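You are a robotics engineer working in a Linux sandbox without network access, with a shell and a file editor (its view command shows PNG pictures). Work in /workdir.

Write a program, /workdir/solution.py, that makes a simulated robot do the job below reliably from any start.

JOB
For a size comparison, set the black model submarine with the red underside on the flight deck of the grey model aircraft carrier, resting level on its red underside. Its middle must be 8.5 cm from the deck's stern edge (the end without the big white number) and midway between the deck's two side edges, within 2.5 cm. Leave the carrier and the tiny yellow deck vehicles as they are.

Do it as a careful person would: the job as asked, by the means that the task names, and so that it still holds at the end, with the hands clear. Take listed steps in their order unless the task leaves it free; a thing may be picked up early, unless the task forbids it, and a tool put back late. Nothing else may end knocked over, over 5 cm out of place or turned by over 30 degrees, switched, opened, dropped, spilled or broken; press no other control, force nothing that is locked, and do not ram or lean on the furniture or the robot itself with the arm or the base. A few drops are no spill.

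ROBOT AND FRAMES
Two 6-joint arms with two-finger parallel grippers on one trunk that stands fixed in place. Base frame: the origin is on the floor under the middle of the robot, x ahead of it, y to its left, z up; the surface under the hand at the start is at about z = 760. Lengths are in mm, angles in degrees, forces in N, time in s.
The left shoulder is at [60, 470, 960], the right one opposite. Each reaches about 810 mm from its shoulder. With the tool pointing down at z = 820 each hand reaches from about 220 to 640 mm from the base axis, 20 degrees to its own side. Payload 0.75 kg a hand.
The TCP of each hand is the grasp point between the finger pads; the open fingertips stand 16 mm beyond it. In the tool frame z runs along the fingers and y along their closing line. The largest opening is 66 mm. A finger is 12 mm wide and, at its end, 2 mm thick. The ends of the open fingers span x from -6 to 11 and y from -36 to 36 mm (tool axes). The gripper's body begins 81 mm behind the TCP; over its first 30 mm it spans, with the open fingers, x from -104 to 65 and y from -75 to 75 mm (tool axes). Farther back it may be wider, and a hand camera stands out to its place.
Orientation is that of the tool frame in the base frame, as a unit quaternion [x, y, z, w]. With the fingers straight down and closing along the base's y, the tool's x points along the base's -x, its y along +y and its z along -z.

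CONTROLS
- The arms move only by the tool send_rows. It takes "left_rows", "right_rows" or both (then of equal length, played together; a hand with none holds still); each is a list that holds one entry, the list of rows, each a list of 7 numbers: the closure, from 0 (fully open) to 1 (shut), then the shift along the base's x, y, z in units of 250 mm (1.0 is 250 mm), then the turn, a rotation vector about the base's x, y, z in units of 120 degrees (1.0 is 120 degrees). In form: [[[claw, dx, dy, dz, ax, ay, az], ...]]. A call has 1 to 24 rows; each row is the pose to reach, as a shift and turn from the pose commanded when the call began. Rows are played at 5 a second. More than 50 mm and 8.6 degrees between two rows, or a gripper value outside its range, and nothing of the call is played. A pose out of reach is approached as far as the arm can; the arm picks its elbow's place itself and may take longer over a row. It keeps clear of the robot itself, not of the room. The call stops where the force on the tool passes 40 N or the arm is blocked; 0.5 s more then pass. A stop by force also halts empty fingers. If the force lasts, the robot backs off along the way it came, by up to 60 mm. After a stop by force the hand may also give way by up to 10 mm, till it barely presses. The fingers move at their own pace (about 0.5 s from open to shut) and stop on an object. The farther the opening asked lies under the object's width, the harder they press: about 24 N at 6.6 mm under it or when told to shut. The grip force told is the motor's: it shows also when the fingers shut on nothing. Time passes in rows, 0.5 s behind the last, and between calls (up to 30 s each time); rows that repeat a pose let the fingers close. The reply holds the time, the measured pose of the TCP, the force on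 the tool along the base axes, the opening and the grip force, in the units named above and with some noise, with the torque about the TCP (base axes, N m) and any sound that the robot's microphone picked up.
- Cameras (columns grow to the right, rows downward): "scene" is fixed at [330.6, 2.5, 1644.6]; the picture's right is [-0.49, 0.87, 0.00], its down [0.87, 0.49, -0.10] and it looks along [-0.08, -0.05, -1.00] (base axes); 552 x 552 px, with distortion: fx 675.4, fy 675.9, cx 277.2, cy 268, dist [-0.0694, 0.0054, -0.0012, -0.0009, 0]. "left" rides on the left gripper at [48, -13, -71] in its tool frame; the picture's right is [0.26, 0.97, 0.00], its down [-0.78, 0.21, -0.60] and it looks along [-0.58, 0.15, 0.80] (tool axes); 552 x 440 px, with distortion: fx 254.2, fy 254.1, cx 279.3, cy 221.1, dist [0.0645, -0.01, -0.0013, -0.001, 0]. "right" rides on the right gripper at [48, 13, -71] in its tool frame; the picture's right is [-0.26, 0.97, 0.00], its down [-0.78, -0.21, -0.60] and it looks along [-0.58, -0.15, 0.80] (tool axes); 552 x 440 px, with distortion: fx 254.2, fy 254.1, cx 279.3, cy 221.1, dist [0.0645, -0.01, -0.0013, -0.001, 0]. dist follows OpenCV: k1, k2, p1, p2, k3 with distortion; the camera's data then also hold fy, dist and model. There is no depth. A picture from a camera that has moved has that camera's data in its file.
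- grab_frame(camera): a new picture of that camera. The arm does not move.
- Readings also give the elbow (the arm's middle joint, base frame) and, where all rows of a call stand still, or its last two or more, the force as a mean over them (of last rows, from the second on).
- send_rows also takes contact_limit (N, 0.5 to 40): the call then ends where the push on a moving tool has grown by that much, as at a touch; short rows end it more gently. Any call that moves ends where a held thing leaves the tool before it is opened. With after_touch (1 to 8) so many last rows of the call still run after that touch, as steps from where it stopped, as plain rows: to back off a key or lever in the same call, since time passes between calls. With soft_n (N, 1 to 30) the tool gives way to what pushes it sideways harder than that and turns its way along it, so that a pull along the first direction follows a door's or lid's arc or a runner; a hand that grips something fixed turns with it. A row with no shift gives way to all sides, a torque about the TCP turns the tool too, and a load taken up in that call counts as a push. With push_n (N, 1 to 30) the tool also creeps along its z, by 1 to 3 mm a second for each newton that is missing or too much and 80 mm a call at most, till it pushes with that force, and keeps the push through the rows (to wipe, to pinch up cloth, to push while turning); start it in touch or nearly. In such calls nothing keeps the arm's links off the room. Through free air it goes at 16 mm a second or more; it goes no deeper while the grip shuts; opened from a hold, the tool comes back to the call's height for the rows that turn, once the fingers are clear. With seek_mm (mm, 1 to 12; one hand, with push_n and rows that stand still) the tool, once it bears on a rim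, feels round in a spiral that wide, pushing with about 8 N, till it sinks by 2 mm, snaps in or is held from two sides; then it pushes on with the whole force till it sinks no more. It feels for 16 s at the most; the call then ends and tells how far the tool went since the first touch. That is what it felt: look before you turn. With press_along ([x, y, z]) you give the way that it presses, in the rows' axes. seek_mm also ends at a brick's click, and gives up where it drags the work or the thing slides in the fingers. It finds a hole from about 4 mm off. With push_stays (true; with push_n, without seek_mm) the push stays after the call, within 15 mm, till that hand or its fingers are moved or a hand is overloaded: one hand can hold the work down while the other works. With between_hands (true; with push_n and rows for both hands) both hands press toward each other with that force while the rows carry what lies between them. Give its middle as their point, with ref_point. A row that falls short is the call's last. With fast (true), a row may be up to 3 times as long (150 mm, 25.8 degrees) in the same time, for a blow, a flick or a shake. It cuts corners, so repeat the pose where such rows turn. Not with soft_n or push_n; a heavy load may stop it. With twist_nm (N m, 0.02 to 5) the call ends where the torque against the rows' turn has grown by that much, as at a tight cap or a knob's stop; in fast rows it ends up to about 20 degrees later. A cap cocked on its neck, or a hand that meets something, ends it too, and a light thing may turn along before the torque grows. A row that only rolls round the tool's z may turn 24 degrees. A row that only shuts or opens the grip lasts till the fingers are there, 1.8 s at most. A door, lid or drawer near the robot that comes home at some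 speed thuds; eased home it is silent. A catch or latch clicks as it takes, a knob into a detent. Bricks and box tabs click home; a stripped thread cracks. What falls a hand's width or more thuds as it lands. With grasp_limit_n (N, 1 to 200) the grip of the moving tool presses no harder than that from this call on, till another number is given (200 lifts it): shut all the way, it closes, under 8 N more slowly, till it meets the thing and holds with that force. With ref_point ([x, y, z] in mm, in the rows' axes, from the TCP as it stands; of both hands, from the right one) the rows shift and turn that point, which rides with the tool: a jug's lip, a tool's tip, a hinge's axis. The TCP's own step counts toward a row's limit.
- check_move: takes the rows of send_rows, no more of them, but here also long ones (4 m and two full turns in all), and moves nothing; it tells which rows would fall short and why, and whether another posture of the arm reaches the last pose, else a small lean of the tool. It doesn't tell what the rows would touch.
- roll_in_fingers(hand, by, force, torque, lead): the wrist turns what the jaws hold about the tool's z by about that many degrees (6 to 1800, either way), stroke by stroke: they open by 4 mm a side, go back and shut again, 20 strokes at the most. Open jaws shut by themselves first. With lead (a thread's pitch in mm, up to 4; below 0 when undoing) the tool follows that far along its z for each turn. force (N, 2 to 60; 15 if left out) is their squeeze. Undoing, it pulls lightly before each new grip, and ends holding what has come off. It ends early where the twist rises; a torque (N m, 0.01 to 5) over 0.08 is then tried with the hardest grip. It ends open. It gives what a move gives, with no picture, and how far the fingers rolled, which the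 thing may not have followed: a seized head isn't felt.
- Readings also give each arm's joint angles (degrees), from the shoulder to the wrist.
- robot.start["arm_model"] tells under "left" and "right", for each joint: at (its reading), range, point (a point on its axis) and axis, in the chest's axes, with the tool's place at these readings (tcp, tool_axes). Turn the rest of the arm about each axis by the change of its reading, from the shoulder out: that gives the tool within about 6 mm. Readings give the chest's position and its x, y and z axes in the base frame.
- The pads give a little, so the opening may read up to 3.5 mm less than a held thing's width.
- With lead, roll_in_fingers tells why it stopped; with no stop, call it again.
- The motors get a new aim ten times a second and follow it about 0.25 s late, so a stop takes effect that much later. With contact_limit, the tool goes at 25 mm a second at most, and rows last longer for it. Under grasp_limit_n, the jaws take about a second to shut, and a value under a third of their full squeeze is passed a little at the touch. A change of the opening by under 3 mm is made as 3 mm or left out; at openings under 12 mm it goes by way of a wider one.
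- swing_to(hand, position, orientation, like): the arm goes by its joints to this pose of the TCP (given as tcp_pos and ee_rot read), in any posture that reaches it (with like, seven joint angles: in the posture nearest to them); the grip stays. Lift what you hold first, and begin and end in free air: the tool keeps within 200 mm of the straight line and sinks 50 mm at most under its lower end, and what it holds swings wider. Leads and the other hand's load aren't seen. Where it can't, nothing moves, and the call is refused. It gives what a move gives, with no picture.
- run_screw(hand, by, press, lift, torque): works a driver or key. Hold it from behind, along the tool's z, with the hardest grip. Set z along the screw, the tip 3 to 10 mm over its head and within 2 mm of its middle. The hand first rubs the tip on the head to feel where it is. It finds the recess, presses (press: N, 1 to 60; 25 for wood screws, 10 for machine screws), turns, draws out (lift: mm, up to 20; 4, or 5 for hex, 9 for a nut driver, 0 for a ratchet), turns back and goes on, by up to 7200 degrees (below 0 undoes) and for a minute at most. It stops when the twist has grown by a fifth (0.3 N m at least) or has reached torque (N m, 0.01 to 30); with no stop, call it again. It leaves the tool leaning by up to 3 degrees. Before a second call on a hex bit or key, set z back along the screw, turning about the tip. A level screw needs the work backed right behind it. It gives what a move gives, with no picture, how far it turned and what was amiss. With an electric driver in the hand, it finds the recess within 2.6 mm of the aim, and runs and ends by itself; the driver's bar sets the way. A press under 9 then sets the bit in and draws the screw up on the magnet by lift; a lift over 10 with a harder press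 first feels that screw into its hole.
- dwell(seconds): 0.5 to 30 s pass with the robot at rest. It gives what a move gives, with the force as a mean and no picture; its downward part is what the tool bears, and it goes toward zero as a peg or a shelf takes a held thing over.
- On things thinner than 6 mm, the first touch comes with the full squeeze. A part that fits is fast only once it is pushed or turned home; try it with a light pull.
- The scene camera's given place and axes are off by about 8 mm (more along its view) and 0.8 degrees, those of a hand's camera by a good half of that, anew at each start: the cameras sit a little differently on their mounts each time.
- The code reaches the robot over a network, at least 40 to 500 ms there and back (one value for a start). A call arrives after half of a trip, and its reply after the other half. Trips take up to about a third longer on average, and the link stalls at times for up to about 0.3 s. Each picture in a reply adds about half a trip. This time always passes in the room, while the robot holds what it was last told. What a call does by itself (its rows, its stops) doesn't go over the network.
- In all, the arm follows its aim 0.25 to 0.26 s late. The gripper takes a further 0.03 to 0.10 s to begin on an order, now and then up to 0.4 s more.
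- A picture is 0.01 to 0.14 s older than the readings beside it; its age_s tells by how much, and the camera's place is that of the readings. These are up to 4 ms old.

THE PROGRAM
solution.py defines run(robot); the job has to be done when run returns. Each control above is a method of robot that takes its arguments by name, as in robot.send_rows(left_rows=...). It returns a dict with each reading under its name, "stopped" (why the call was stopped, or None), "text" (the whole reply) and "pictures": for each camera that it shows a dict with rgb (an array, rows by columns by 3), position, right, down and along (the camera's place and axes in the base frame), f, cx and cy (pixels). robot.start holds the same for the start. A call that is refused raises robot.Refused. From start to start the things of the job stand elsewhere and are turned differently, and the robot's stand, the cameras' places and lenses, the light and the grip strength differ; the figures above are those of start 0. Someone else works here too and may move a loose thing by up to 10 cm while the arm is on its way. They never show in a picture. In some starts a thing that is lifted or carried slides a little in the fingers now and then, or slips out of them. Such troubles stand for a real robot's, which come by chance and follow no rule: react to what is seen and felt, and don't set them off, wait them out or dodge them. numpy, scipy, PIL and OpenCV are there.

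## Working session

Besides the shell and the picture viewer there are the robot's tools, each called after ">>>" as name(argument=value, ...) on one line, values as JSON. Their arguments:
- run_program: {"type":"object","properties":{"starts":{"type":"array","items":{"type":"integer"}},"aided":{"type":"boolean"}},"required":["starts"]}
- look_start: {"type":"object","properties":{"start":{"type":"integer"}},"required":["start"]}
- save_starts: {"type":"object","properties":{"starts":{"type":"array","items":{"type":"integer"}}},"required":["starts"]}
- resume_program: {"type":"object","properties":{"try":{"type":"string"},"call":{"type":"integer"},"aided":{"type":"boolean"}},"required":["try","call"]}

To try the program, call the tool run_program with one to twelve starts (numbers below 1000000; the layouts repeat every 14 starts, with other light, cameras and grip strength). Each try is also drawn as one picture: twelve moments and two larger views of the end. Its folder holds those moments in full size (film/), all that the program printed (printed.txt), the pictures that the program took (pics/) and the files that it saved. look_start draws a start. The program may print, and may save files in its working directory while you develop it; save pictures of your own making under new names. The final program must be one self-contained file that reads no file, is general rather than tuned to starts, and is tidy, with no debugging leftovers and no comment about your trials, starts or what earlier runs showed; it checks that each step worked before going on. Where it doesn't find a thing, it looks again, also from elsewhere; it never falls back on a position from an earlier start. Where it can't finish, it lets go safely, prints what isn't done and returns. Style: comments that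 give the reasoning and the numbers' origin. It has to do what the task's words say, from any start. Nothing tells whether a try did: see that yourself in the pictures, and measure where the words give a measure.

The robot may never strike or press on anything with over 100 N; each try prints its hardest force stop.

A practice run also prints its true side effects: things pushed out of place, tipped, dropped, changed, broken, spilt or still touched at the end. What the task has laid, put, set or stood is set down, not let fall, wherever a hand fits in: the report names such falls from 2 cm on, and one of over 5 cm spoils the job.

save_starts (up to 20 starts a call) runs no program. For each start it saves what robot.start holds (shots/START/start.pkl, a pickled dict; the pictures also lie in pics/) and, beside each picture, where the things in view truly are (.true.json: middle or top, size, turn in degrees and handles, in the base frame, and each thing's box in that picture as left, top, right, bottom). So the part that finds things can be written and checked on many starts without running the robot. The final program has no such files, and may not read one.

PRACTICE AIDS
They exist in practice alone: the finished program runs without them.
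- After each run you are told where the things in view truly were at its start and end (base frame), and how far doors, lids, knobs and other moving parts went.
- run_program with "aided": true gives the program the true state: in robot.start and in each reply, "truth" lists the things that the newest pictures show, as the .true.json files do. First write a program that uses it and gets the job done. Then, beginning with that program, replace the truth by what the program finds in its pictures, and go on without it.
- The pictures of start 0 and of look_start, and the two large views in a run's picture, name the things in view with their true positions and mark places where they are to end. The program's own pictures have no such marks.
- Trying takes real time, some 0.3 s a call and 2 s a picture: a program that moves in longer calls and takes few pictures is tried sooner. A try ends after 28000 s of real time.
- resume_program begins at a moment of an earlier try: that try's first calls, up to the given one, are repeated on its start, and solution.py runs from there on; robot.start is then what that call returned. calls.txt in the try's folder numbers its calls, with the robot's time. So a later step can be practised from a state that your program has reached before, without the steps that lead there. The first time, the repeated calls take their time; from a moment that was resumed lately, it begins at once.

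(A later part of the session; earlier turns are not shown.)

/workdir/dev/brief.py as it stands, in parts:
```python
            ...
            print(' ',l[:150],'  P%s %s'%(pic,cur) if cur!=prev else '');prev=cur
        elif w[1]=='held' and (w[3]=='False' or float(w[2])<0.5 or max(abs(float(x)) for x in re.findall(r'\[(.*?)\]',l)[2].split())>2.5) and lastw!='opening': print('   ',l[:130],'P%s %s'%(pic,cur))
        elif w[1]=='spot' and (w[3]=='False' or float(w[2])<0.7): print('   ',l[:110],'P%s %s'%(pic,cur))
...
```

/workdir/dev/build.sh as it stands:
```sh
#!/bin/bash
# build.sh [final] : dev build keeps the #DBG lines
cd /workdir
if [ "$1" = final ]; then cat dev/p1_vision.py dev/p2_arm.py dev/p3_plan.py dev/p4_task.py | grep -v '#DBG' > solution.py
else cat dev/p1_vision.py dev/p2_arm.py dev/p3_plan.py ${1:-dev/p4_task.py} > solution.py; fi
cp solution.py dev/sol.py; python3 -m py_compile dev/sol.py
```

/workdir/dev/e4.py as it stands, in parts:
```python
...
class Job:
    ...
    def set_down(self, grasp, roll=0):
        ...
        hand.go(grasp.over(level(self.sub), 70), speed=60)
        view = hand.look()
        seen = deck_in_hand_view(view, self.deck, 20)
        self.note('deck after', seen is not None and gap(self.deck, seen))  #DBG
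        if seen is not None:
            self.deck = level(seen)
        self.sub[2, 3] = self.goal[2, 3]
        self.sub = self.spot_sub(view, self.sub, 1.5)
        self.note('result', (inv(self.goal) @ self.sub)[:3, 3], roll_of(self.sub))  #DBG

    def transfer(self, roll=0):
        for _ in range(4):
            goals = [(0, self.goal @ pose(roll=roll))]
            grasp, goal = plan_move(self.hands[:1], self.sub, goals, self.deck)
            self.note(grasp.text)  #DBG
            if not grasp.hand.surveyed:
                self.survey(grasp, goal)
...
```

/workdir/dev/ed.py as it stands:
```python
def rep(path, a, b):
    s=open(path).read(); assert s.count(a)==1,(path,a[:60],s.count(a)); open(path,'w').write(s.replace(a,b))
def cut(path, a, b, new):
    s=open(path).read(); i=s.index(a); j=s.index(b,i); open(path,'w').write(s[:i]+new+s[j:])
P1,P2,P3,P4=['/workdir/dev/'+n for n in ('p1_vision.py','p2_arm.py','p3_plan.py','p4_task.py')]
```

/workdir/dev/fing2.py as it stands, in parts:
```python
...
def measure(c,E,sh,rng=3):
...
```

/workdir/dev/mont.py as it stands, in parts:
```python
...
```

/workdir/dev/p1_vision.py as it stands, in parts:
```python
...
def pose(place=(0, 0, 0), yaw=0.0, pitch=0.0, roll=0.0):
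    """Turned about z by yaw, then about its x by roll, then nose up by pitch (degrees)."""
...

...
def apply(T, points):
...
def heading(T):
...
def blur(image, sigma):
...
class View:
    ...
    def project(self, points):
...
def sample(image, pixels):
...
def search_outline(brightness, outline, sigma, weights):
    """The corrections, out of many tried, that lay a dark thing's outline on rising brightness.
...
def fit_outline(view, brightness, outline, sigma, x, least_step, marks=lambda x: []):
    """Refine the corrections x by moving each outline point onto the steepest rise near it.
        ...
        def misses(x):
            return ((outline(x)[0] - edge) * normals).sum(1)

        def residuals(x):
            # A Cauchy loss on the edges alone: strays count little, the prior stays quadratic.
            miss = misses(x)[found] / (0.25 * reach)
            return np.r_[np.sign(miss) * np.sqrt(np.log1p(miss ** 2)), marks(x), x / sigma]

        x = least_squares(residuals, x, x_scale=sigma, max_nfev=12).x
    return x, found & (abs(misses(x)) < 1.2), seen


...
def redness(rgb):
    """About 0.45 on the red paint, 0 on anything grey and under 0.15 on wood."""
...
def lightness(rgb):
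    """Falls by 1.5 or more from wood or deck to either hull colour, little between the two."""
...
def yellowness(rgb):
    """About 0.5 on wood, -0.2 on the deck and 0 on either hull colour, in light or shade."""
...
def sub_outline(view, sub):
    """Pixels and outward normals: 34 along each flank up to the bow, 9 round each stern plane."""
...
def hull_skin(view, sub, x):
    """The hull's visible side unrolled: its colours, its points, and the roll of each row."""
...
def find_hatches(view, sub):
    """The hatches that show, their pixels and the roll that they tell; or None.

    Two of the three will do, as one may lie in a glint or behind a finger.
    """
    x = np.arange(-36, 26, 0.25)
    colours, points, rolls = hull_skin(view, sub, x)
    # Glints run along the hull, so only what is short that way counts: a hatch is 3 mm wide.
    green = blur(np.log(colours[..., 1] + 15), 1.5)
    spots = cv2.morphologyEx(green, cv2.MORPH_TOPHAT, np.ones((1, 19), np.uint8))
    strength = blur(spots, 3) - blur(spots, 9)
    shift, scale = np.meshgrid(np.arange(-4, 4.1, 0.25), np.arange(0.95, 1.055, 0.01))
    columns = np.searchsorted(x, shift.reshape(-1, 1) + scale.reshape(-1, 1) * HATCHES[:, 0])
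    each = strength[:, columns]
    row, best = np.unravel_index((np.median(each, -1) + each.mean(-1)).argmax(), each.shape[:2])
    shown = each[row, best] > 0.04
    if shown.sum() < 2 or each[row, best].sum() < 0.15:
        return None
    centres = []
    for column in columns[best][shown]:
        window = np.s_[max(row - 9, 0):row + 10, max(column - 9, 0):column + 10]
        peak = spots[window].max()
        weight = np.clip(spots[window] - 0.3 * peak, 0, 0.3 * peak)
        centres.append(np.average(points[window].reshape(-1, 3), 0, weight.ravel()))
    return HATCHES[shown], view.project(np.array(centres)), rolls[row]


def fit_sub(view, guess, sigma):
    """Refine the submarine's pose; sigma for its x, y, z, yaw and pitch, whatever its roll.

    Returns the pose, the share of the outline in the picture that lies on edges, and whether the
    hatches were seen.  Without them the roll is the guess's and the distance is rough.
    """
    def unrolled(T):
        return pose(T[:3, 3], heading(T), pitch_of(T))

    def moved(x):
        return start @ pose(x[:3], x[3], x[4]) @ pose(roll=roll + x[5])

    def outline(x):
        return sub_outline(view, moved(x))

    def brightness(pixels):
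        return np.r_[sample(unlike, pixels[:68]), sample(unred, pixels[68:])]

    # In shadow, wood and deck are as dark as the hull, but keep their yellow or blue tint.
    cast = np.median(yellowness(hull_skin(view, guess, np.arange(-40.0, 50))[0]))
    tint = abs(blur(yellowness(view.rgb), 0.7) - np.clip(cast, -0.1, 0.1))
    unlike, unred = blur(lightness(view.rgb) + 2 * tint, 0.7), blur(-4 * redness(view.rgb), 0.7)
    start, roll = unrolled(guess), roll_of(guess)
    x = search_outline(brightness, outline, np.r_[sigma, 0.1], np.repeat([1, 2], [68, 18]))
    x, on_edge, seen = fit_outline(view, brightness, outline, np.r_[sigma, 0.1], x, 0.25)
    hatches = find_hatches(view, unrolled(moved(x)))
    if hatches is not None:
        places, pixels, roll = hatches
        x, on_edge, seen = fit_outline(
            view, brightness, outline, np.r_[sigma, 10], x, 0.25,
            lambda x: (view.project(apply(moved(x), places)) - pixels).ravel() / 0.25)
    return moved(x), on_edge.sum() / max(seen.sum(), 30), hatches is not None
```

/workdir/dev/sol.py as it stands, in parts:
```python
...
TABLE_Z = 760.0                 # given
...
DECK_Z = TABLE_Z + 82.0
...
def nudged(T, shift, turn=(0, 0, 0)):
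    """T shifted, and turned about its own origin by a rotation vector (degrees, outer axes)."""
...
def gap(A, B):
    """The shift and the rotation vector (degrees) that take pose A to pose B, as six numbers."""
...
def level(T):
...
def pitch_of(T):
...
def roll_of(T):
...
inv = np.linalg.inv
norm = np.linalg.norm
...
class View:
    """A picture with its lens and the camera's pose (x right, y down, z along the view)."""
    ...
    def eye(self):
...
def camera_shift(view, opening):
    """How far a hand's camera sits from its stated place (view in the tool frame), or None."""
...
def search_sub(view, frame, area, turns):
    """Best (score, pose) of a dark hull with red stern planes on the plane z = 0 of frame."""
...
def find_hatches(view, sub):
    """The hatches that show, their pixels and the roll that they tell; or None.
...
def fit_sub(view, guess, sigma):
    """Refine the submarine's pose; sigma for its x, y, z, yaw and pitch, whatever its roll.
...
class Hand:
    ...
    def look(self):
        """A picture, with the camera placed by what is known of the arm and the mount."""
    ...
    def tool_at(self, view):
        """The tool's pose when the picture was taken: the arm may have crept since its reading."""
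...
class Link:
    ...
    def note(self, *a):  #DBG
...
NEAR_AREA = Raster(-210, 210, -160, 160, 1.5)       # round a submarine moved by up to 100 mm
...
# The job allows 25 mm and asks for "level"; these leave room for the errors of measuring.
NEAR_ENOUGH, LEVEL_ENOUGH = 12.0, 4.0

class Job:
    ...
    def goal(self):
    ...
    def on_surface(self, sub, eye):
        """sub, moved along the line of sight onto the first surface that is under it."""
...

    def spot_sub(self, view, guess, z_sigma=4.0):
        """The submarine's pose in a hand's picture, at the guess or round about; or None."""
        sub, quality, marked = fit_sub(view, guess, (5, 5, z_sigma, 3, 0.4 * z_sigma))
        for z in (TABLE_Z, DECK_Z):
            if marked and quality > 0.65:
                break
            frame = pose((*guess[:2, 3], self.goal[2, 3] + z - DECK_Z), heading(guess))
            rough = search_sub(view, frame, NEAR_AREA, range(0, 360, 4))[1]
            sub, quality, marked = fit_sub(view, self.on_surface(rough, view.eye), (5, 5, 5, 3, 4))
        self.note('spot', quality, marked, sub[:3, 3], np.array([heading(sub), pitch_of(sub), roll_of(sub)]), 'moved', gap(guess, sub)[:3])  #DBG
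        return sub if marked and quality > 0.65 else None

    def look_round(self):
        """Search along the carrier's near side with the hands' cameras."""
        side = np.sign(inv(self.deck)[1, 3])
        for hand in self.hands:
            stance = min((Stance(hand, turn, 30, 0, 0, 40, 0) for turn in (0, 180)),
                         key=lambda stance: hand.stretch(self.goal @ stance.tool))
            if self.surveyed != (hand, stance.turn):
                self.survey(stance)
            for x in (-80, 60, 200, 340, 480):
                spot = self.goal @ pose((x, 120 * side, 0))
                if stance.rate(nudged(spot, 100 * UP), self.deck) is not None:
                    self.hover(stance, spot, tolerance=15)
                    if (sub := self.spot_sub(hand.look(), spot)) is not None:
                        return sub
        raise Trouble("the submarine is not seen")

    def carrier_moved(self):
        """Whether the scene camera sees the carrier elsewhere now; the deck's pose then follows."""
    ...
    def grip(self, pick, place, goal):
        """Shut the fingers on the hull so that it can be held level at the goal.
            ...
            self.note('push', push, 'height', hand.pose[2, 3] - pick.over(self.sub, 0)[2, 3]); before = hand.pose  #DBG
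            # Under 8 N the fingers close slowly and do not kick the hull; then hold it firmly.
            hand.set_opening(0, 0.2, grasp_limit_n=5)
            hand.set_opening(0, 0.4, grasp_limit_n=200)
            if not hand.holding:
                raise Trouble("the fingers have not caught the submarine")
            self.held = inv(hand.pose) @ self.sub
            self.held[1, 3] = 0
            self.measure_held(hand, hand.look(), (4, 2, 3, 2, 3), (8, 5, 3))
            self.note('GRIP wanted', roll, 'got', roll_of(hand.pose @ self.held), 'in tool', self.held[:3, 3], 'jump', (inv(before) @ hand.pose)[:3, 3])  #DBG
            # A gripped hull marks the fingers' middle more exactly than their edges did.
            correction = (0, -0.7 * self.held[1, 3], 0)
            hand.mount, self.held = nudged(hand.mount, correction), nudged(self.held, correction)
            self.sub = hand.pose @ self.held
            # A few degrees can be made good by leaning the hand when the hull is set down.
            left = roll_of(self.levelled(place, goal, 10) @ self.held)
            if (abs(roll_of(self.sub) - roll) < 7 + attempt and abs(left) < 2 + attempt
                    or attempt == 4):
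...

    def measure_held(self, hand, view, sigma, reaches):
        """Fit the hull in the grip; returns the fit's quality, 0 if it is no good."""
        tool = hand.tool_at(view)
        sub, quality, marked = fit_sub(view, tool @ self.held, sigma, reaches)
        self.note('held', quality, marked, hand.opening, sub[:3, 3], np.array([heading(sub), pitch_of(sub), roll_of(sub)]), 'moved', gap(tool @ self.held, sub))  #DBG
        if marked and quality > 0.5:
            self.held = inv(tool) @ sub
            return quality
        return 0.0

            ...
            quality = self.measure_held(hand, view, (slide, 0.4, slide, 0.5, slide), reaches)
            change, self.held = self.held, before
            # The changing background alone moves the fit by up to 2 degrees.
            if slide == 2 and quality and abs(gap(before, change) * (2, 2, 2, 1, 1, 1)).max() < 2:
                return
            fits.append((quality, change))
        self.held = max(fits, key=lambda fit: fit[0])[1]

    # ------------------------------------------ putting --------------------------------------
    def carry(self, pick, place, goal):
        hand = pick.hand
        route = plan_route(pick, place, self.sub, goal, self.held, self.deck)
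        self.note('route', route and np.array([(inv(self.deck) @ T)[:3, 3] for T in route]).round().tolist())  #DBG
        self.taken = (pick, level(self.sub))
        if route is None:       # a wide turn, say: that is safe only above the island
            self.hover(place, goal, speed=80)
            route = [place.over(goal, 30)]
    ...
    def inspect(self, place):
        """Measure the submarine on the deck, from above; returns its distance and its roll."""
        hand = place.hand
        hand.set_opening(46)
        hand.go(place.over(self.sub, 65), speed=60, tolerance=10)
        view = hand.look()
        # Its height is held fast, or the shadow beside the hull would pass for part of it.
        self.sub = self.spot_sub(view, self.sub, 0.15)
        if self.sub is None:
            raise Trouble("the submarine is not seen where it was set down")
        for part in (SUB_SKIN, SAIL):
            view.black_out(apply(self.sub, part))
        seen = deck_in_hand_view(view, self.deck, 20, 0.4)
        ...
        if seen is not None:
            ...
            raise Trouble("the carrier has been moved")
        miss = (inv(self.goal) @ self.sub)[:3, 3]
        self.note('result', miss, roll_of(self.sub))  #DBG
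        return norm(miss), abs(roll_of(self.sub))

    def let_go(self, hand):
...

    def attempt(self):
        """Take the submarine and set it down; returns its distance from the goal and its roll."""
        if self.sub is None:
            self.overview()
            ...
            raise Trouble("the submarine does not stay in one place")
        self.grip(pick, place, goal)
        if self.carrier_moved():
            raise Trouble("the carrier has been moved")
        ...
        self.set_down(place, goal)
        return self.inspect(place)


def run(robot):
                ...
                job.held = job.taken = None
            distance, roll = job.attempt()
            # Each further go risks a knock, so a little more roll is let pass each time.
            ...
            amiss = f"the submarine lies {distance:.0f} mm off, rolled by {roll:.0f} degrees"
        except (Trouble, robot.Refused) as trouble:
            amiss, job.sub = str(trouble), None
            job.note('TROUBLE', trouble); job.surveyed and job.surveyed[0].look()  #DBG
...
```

```bash
cd /workdir/dev; python3 - <<'EOF'
import pickle,numpy as np
from sol import *
R=pickle.load(open('res.pkl','rb'));S=pickle.load(open('set.pkl','rb'))
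for k,o in enumerate(S):
    if o['truth'] and R[k][2] and R[k][1]>0.6 and o['held']:
        e=np.degrees(np.arccos(R[k][0][2,2]))-o['truth']['tilt']
        if abs(e)>2.3: print(k,o['name'],round(R[k][1],2),round(roll_of(R[k][0]),1),round(pitch_of(R[k][0]),1),o['truth']['tilt'],round(norm(o['pose'][:3,3]-R[k][0][:3,3])))
EOF
python3 w3.py 243 336 344
```

```text
197 14_start21:17 0.68 -6.3 5.3 0 80
```

View /workdir/dev/t.png

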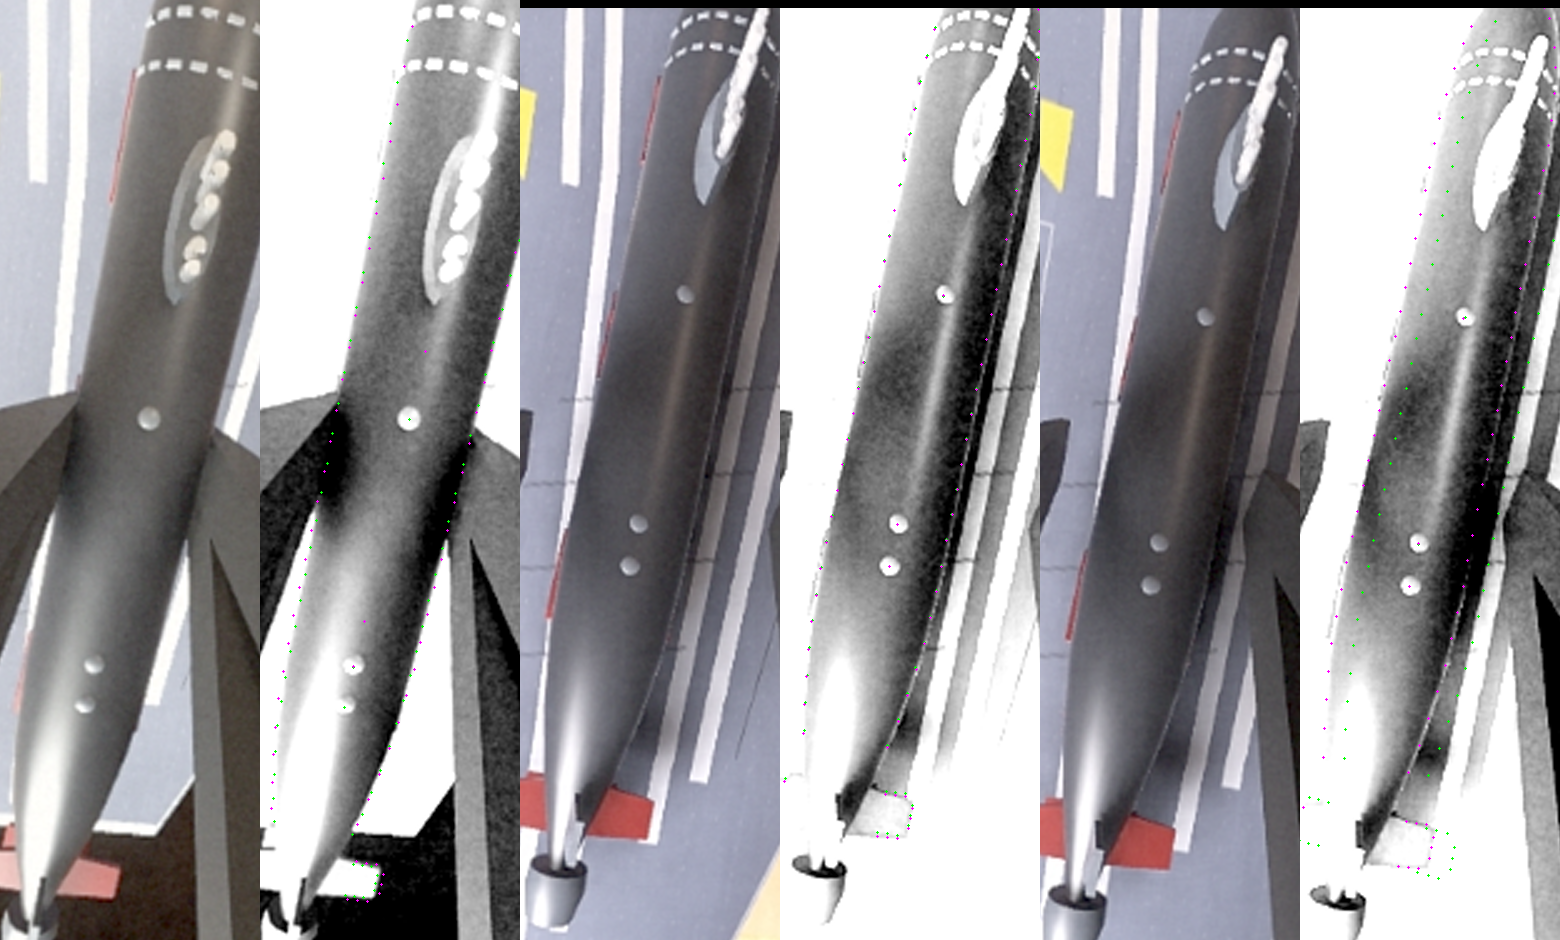

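```bash
cd /workdir/dev; sed -i 's/x = np.arange(-36, 26, 0.25)/x = np.arange(-40, 30, 0.25)/; s/np.arange(-4, 4.1, 0.25), np.arange(0.95, 1.055, 0.01)/np.arange(-11, 11, 0.25), np.arange(0.92, 1.085, 0.01)/' p1_vision.py; ./build.sh; export OMP_NUM_THREADS=1; python3 w2.py; python3 w4.py
```

```text
time 0.3159044546888054
vs old: median [ 0.01  0.05 -0.07  0.41 -0.04 -0.01] 90% [0.08 0.22 0.61 1.15 0.41 0.14]
quality old [0.67 0.7  0.82 0.87] new [0.77 0.79 0.92 0.97]
old table 132 [0.55 1.81 4.45]
old deck 26 [1.42 2.85 5.04]
old held 150 [0.71 1.69 3.29]
new table 139 [0.69 2.05 4.76]
new deck 32 [1.59 2.21 2.53]
new held 165 [0.55 1.32 8.21]
0 10_start0:1 False old 0.69 True new 0.67 True [-3.4 -9.4  1.   0.2  2.6 -2.6]
94 13_start0:1 False old 0.54 False new 0.51 False [-2.1 -8.8  2.5 -0.8 -0.  -2. ]
215 14_start23:1 False old 0.61 False new 0.60 True [  3.  -11.5   0.3  -2.   -1.   -0.3]
285 14_start26:1 False old 0.46 True new 0.62 True [-5.  18.2 -2.6  2.3  4.2 -5.5]
301 14_start27:1 False old 0.50 False new 0.49 False [-3.5 -4.3  7.7 -0.4 -0.   0.8]
False new 168 accepted 168 of them wrong 3
False old 168 accepted 104 of them wrong 3
True new 163 accepted 163 of them wrong 1
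True old 163 accepted 142 of them wrong 5
71 10_start7:1 False [-4.4  0.5  3.1  1.3 -1.2] 1.0 True [ 1.7 -2.3 -2.9 -1.2 -0.6  0.3]
145 13_start7:1 False [ 1.8 -4.2  4.4 -2.9  1.5] 0.98 True [ 1.4 -1.9 -2.4 -0.7 -0.4  0.1]
247 14_start25:1 False [ 4.7  4.3  1.2  0.8 -0.3] 0.98 True [-0.1  2.3  5.  -2.8 -4.5  1.7]
344 14_start27:63 True [ 4.  -0.1  5.7 -0.2 15.4] 0.67 True [ 0.2  0.1 11.  -5.5 -8.4 -0.5]
```

```bash
cd /workdir/dev; python3 - <<'EOF'
import pickle,numpy as np
from sol import *
np.set_printoptions(suppress=True,precision=2,linewidth=200)
S=pickle.load(open('set.pkl','rb'))
o=S[197];v=View(o['pic']);v.pose=o['pose']
print(o['old'][1:],gap(o['guess'],o['old'][0]),roll_of(o['guess']))
for sig in ((4,2,3,2,3),(2,.4,2,.5,2),(6,.4,4,.5,9)):
    s,q,m=fit_sub(v,o['guess'],sig);print(q,m,gap(o['guess'],s),roll_of(s),pitch_of(s))
print(find_hatches(v,level(o['old'][0])))
EOF
python3 w3.py 197 196
```

```text
(np.float64(0.726027397260274), True) [ 0.55  1.37 -1.59  0.28  2.19  0.23] -0.2363381763108679
0.6805555555555556 True [ 1.62 -1.28  7.41 -5.32  6.06  0.33] -6.305596038287713 5.275323482915667
0.7123287671232876 True [ 1.52 -1.2   7.13 -5.36  5.9   0.19] -6.140095192828016 5.316923675640111
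0.8987341772151899 True [ 0.65  1.36 -1.67  0.11  1.29  0.09] -1.524983490346508 -0.14624942842513955
(array([[-24.2,   0.2,   9.3],
       [-18.2,   0.2,   9.3],
       [ 14.8,   0.2,   9.3]]), array([[268.02, 288.15],
       [271.94, 269.71],
       [292.24, 166.93]]), np.float64(-3.491386882259601))
```

View /workdir/dev/t.png

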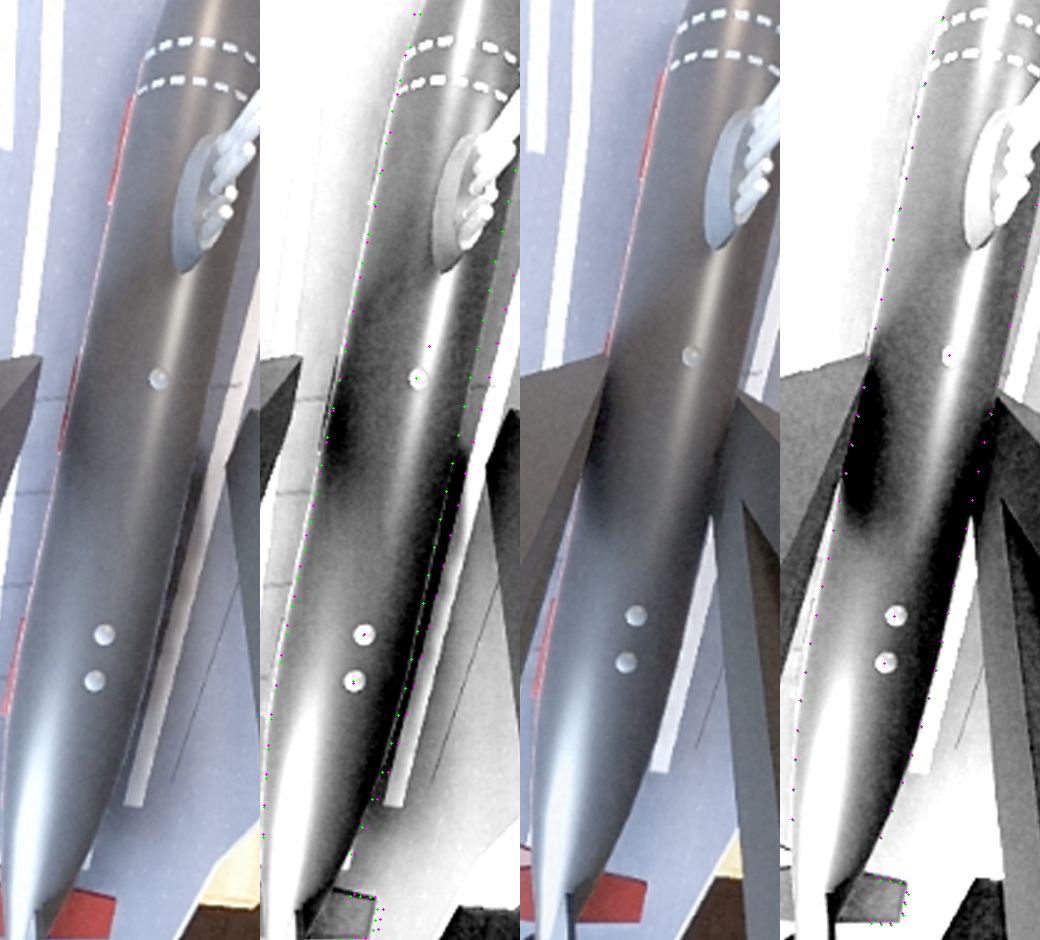

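```bash
cd /workdir/dev; cat > e9.py <<'EOF'
from ed import *
s=open(P1).read();i=s.index("def fit_sub(")
open(P1,'w').write(s[:i]+'''def fit_sub(view, guess, sigma):
    """Refine the submarine's pose; sigma for its x, y, z, yaw and pitch, whatever its roll.

    Returns the pose, the share of the outline in the picture that lies on edges, and whether
    hatches were seen.  Without them the roll is the guess's and the distance is rough.
    """
    def unrolled(T):
        return pose(T[:3, 3], heading(T), pitch_of(T))

    def moved(x):
        return start @ pose(x[:3], x[3], x[4]) @ pose(roll=x[5])

    def outline(x):
        return sub_outline(view, moved(x))

    def brightness(pixels):
        return np.r_[sample(unlike, pixels[:68]), sample(unred, pixels[68:])]

    # In shadow, wood and deck are as dark as the hull, but they keep their yellow or blue tint.
    cast = np.median(yellowness(hull_skin(view, guess, np.arange(-40.0, 50))[0]))
    tint = abs(blur(yellowness(view.rgb), 0.7) - np.clip(cast, -0.1, 0.1))
    unlike, unred = blur(lightness(view.rgb) + 2 * tint, 0.7), blur(-4 * redness(view.rgb), 0.7)
    start, roll, fits = unrolled(guess), np.r_[np.zeros(5), roll_of(guess)], []
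    # Hull and shadow together pass for a nearer hull, so also search with the distance held.
    for free in (0.1, 1.0):
        x = roll + search_outline(brightness, lambda x: outline(roll + x),
                                  np.r_[sigma, 0] * (1, 1, free, 1, free, 0),
                                  np.repeat([1, 2], [68, 18]))
        x, on_edge, seen = fit_outline(view, brightness, outline, np.r_[sigma, 1000], x, 0.25,
                                       lambda x: x[5] - roll[5])
        hatches, pixels, x[5] = find_hatches(view, unrolled(moved(x))) or ([], [], x[5])
        if len(hatches):
            x, on_edge, seen = fit_outline(
                view, brightness, outline, np.r_[sigma, 1000], x, 0.25,
                lambda x: (view.project(apply(moved(x), hatches)) - pixels).ravel() / 0.25)
        fits.append((moved(x), on_edge.sum() / max(seen.sum(), 30), len(hatches)))
    return max(fits, key=lambda fit: fit[1] + 0.1 * fit[2])
''')
rep(P1,"x = least_squares(residuals, x, x_scale=sigma, max_nfev=12).x","x = least_squares(residuals, x, x_scale=np.minimum(sigma, 10), max_nfev=12).x")
rep(P1,'''lies on edges, and whether
    hatches were seen.''','''lies on edges, and how many
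    hatches were seen.''')
EOF
python3 e9.py; ./build.sh; export OMP_NUM_THREADS=1; python3 w2.py; python3 w4.py
```

```text
time 0.7354473571556841
vs old: median [ 0.01  0.05 -0.06  0.43 -0.04 -0.01] 90% [0.08 0.21 0.54 1.14 0.42 0.14]
quality old [0.67 0.7  0.82 0.87] new [0.79 0.81 0.92 0.97]
old table 132 [0.55 1.81 4.45]
old deck 26 [1.42 2.85 5.04]
old held 150 [0.71 1.69 3.29]
new table 139 [0.68 1.98 4.24]
new deck 32 [1.62 2.25 2.55]
new held 165 [0.53 1.34 1.84]
94 13_start0:1 False old 0.54 False new 0.51 0 [-2.3 -8.7  2.4 -0.8 -0.  -2. ]
215 14_start23:1 False old 0.61 False new 0.60 2 [  3.  -11.5   0.4  -2.1  -0.7  -0.3]
285 14_start26:1 False old 0.46 True new 0.63 3 [-5.8 17.7 -3.9  2.   3.7 -5.4]
301 14_start27:1 False old 0.50 False new 0.50 0 [-3.7 -4.5  7.2 -0.4  0.   0.8]
False new 168 accepted 168 of them wrong 3
False old 168 accepted 104 of them wrong 3
True new 164 accepted 164 of them wrong 0
True old 164 accepted 141 of them wrong 4
71 10_start7:1 False [-4.4  0.5  3.1  1.3 -1.2] 1.0 3 [ 1.6 -2.  -2.6 -0.7 -0.5  0.2]
145 13_start7:1 False [ 1.8 -4.2  4.4 -2.9  1.5] 0.99 3 [ 1.4 -1.9 -2.4 -0.2 -0.5  0.2]
247 14_start25:1 False [ 4.7  4.3  1.2  0.8 -0.3] 0.98 3 [-0.2  2.4  5.2 -2.8 -4.4  1.7]
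```

```bash
cd /workdir/dev; cat > e10.py <<'EOF'
from ed import *
cut(P4,"    def spot_sub(","    def look_round",'''    def spot_sub(self, view, guess, z_sigma=4.0):
        """The submarine's pose in a hand's picture, at the guess or round about; or None."""
        fits = [fit_sub(view, guess, (5, 5, z_sigma, 3, 0.4 * z_sigma))]
        for z in (TABLE_Z, DECK_Z):
            if fits[-1][2] and fits[-1][1] > 0.75:
                break
            frame = pose((*guess[:2, 3], self.goal[2, 3] + z - DECK_Z), heading(guess))
            rough = search_sub(view, frame, NEAR_AREA, range(0, 360, 4))[1]
            fits.append(fit_sub(view, self.on_surface(rough, view.eye), (5, 5, 5, 3, 2)))
        sub, quality, hatches = max(fits, key=lambda fit: fit[1] + 0.1 * fit[2])
        self.note('spot', quality, hatches, sub[:3, 3], np.array([heading(sub), pitch_of(sub), roll_of(sub)]), 'moved', gap(guess, sub)[:3])  #DBG
        return sub if hatches and quality > 0.6 else None

''')
EOF
python3 e10.py; ./build.sh; cat > w5.py <<'EOF'
# area search from a far-off guess; and camera_shift new against old
import sys,pickle,time,glob;sys.path.insert(0,'/workdir/dev')
import sol,sol_old
from sol import *
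from multiprocessing import Pool
cv2.setNumThreads(1)
np.set_printoptions(suppress=True,precision=1,linewidth=200)
S=pickle.load(open('/workdir/dev/set.pkl','rb'));R=pickle.load(open('/workdir/dev/res.pkl','rb'))
def f(k):
    o=S[k];v=View(o['pic']);v.pose=o['pose'];ref=R[k][0];rng=np.random.default_rng(k)
    if not(R[k][2] and R[k][1]>0.75) or o['held'] or norm(v.eye-ref[:3,3])<140: return None
    j=Job.__new__(Job);j.deck=o['deck'];j.note=lambda *a:None
    g=nudged(level(ref),(*rng.uniform(-70,70,2),0),(0,0,rng.uniform(-30,30)))
    s=j.spot_sub(v,g)
    return k,None if s is None else gap(np.eye(4),inv(ref)@s)
with Pool(2) as p: X=[x for x in p.map(f,range(len(S))) if x]
print(len(X))
for k,e in X:
    if e is None or abs(e*(1,1,.4,.4,.5,1)).max()>2: print(k,S[k]['name'],S[k]['guess'][2,3].round(),e)
EOF
export OMP_NUM_THREADS=1; time python3 w5.py; cat > w6.py <<'EOF'
import sys,pickle,glob;sys.path.insert(0,'/workdir/dev')
import sol,sol_old
from sol import *
np.set_printoptions(suppress=True,precision=1,linewidth=200)
d=[];n=[0,0]
for r in sorted(glob.glob('/workdir/runs/01[034]_*')):
    L=pickle.load(open(r+'/log.pkl','rb'))
    for i,e in enumerate(L[:4]):
        if e['cam']=='scene': continue
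        s=e['cam'];T=pose(e['read'][s+'_tcp_pos']);T[:3,:3]=Rotation.from_quat(e['read'][s+'_ee_rot']).as_matrix()
        v=View(e['pic']);v.pose=inv(T)@v.pose
        a,b=[m.camera_shift(v,e['read'][s+'_grip_width']) for m in (sol,sol_old)]
        n[0]+=a is None;n[1]+=b is None
        if a is not None and b is not None: d.append(a-b)
        if i==1 and (a is None or b is None or abs(a-b).max()>0.5): print(r,i,a,b)
print(n,len(d),np.round(np.mean(d,0),2).tolist(),np.abs(d).max(0))
EOF
python3 w6.py
```

```text
109
71 10_start7:1 769.0 [ 2.5 -3.3 -4.3 -0.8 -1.   0.5]
145 13_start7:1 769.0 [ 1.9 -2.6 -3.4 -0.7 -0.8  0.5]
/workdir/runs/014_start22 1 [-2.8  2.6  2.4] [-2.5  2.6  1.8]
[23, 26] 19 [-0.08, 0.04, 0.18] [0.6 0.2 0.8]
real	3m50.973s
user	6m20.985s
sys	0m12.027s
```

```bash
cd /workdir/dev; cat > e11.py <<'EOF'
from ed import *
cut(P4,"    def measure_held(","    # ------------------------------------------ putting",'''    def measure_held(self, hand, sigma):
        """The hull's pose in the grip, from a new picture; as it was if the fit is no good."""
        view = hand.look()
        tool = hand.tool_at(view)
        sub, quality, hatches = fit_sub(view, tool @ self.held, sigma)
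        self.note('held', quality, hatches, hand.opening, sub[:3, 3], np.array([heading(sub), pitch_of(sub), roll_of(sub)]), 'moved', gap(tool @ self.held, sub))  #DBG
        return inv(tool) @ sub if hatches and quality > 0.55 else self.held

    def see_held(self, hand):
        """Check on the hull in the grip, where it may slide; the pads only keep it centred."""
        held = self.measure_held(hand, (6, 0.4, 4, 0.5, 9))
        # The changing background alone moves the fit by up to 1 mm and 2 degrees.
        if abs(gap(self.held, held) * (2, 2, 2, 1, 1, 1)).max() > 2:
            self.held = held

''')
rep(P4,"            self.measure_held(hand, hand.look(), (4, 2, 3, 2, 3), (8, 5, 3))\n","            self.held = self.measure_held(hand, (4, 2, 3, 2, 3))\n")
rep(P4,"NEAR_ENOUGH, LEVEL_ENOUGH = 12.0, 4.0","NEAR_ENOUGH, LEVEL_ENOUGH = 16.0, 5.5")
rep(P4,'''        miss = (inv(self.goal) @ self.sub)[:3, 3]
        self.note('result', miss, roll_of(self.sub))  #DBG
        return norm(miss), abs(roll_of(self.sub))
''','''        self.note('result', (inv(self.goal) @ self.sub)[:3, 3], roll_of(self.sub))  #DBG

    def amiss(self, slack):
        """What is wrong with the way the submarine lies, or None."""
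        distance, roll = norm(gap(self.goal, self.sub)[:3]), abs(roll_of(self.sub))
        if distance > NEAR_ENOUGH or roll > LEVEL_ENOUGH + slack:
            return f"the submarine lies {distance:.0f} mm off, rolled by {roll:.0f} degrees"
''')
rep(P4,'"""Measure the submarine on the deck, from above; returns its distance and its roll."""','"""Measure the submarine and the deck under it in one picture from above."""')
rep(P4,'''    def attempt(self):
        """Take the submarine and set it down; returns its distance from the goal and its roll."""''','''    def attempt(self, slack):
        """Take the submarine, unless it lies well already, and set it down; then measure."""''')
rep(P4,'''        self.grip(pick, place, goal)
        if self.carrier_moved():''','''        if not self.amiss(slack):
            return self.inspect(pick)
        self.grip(pick, place, goal)
        if self.carrier_moved():''')
rep(P4,"        return self.inspect(place)\n","        self.inspect(place)\n")
cut(P4,"            distance, roll = job.attempt()","        except (Trouble, robot.Refused) as trouble:\n            amiss",'''            # Each further go risks a knock, so a degree more of roll is let pass each time.
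            job.attempt(slack=attempt)
            if not (amiss := job.amiss(slack=attempt)):
                break
''')
EOF
python3 e11.py; ./build.sh; sed -i "s/w\[3\]=='False'/w[3]=='0'/g" brief.py; grep -n "reaches\|marked" sol.py
```

```text
808:# The tip's lowest corner; felt on the table, it reaches 1.8 mm farther than it looks.
1331:            # Neither hand reaches both places: pass it on along the table beside the board.
```

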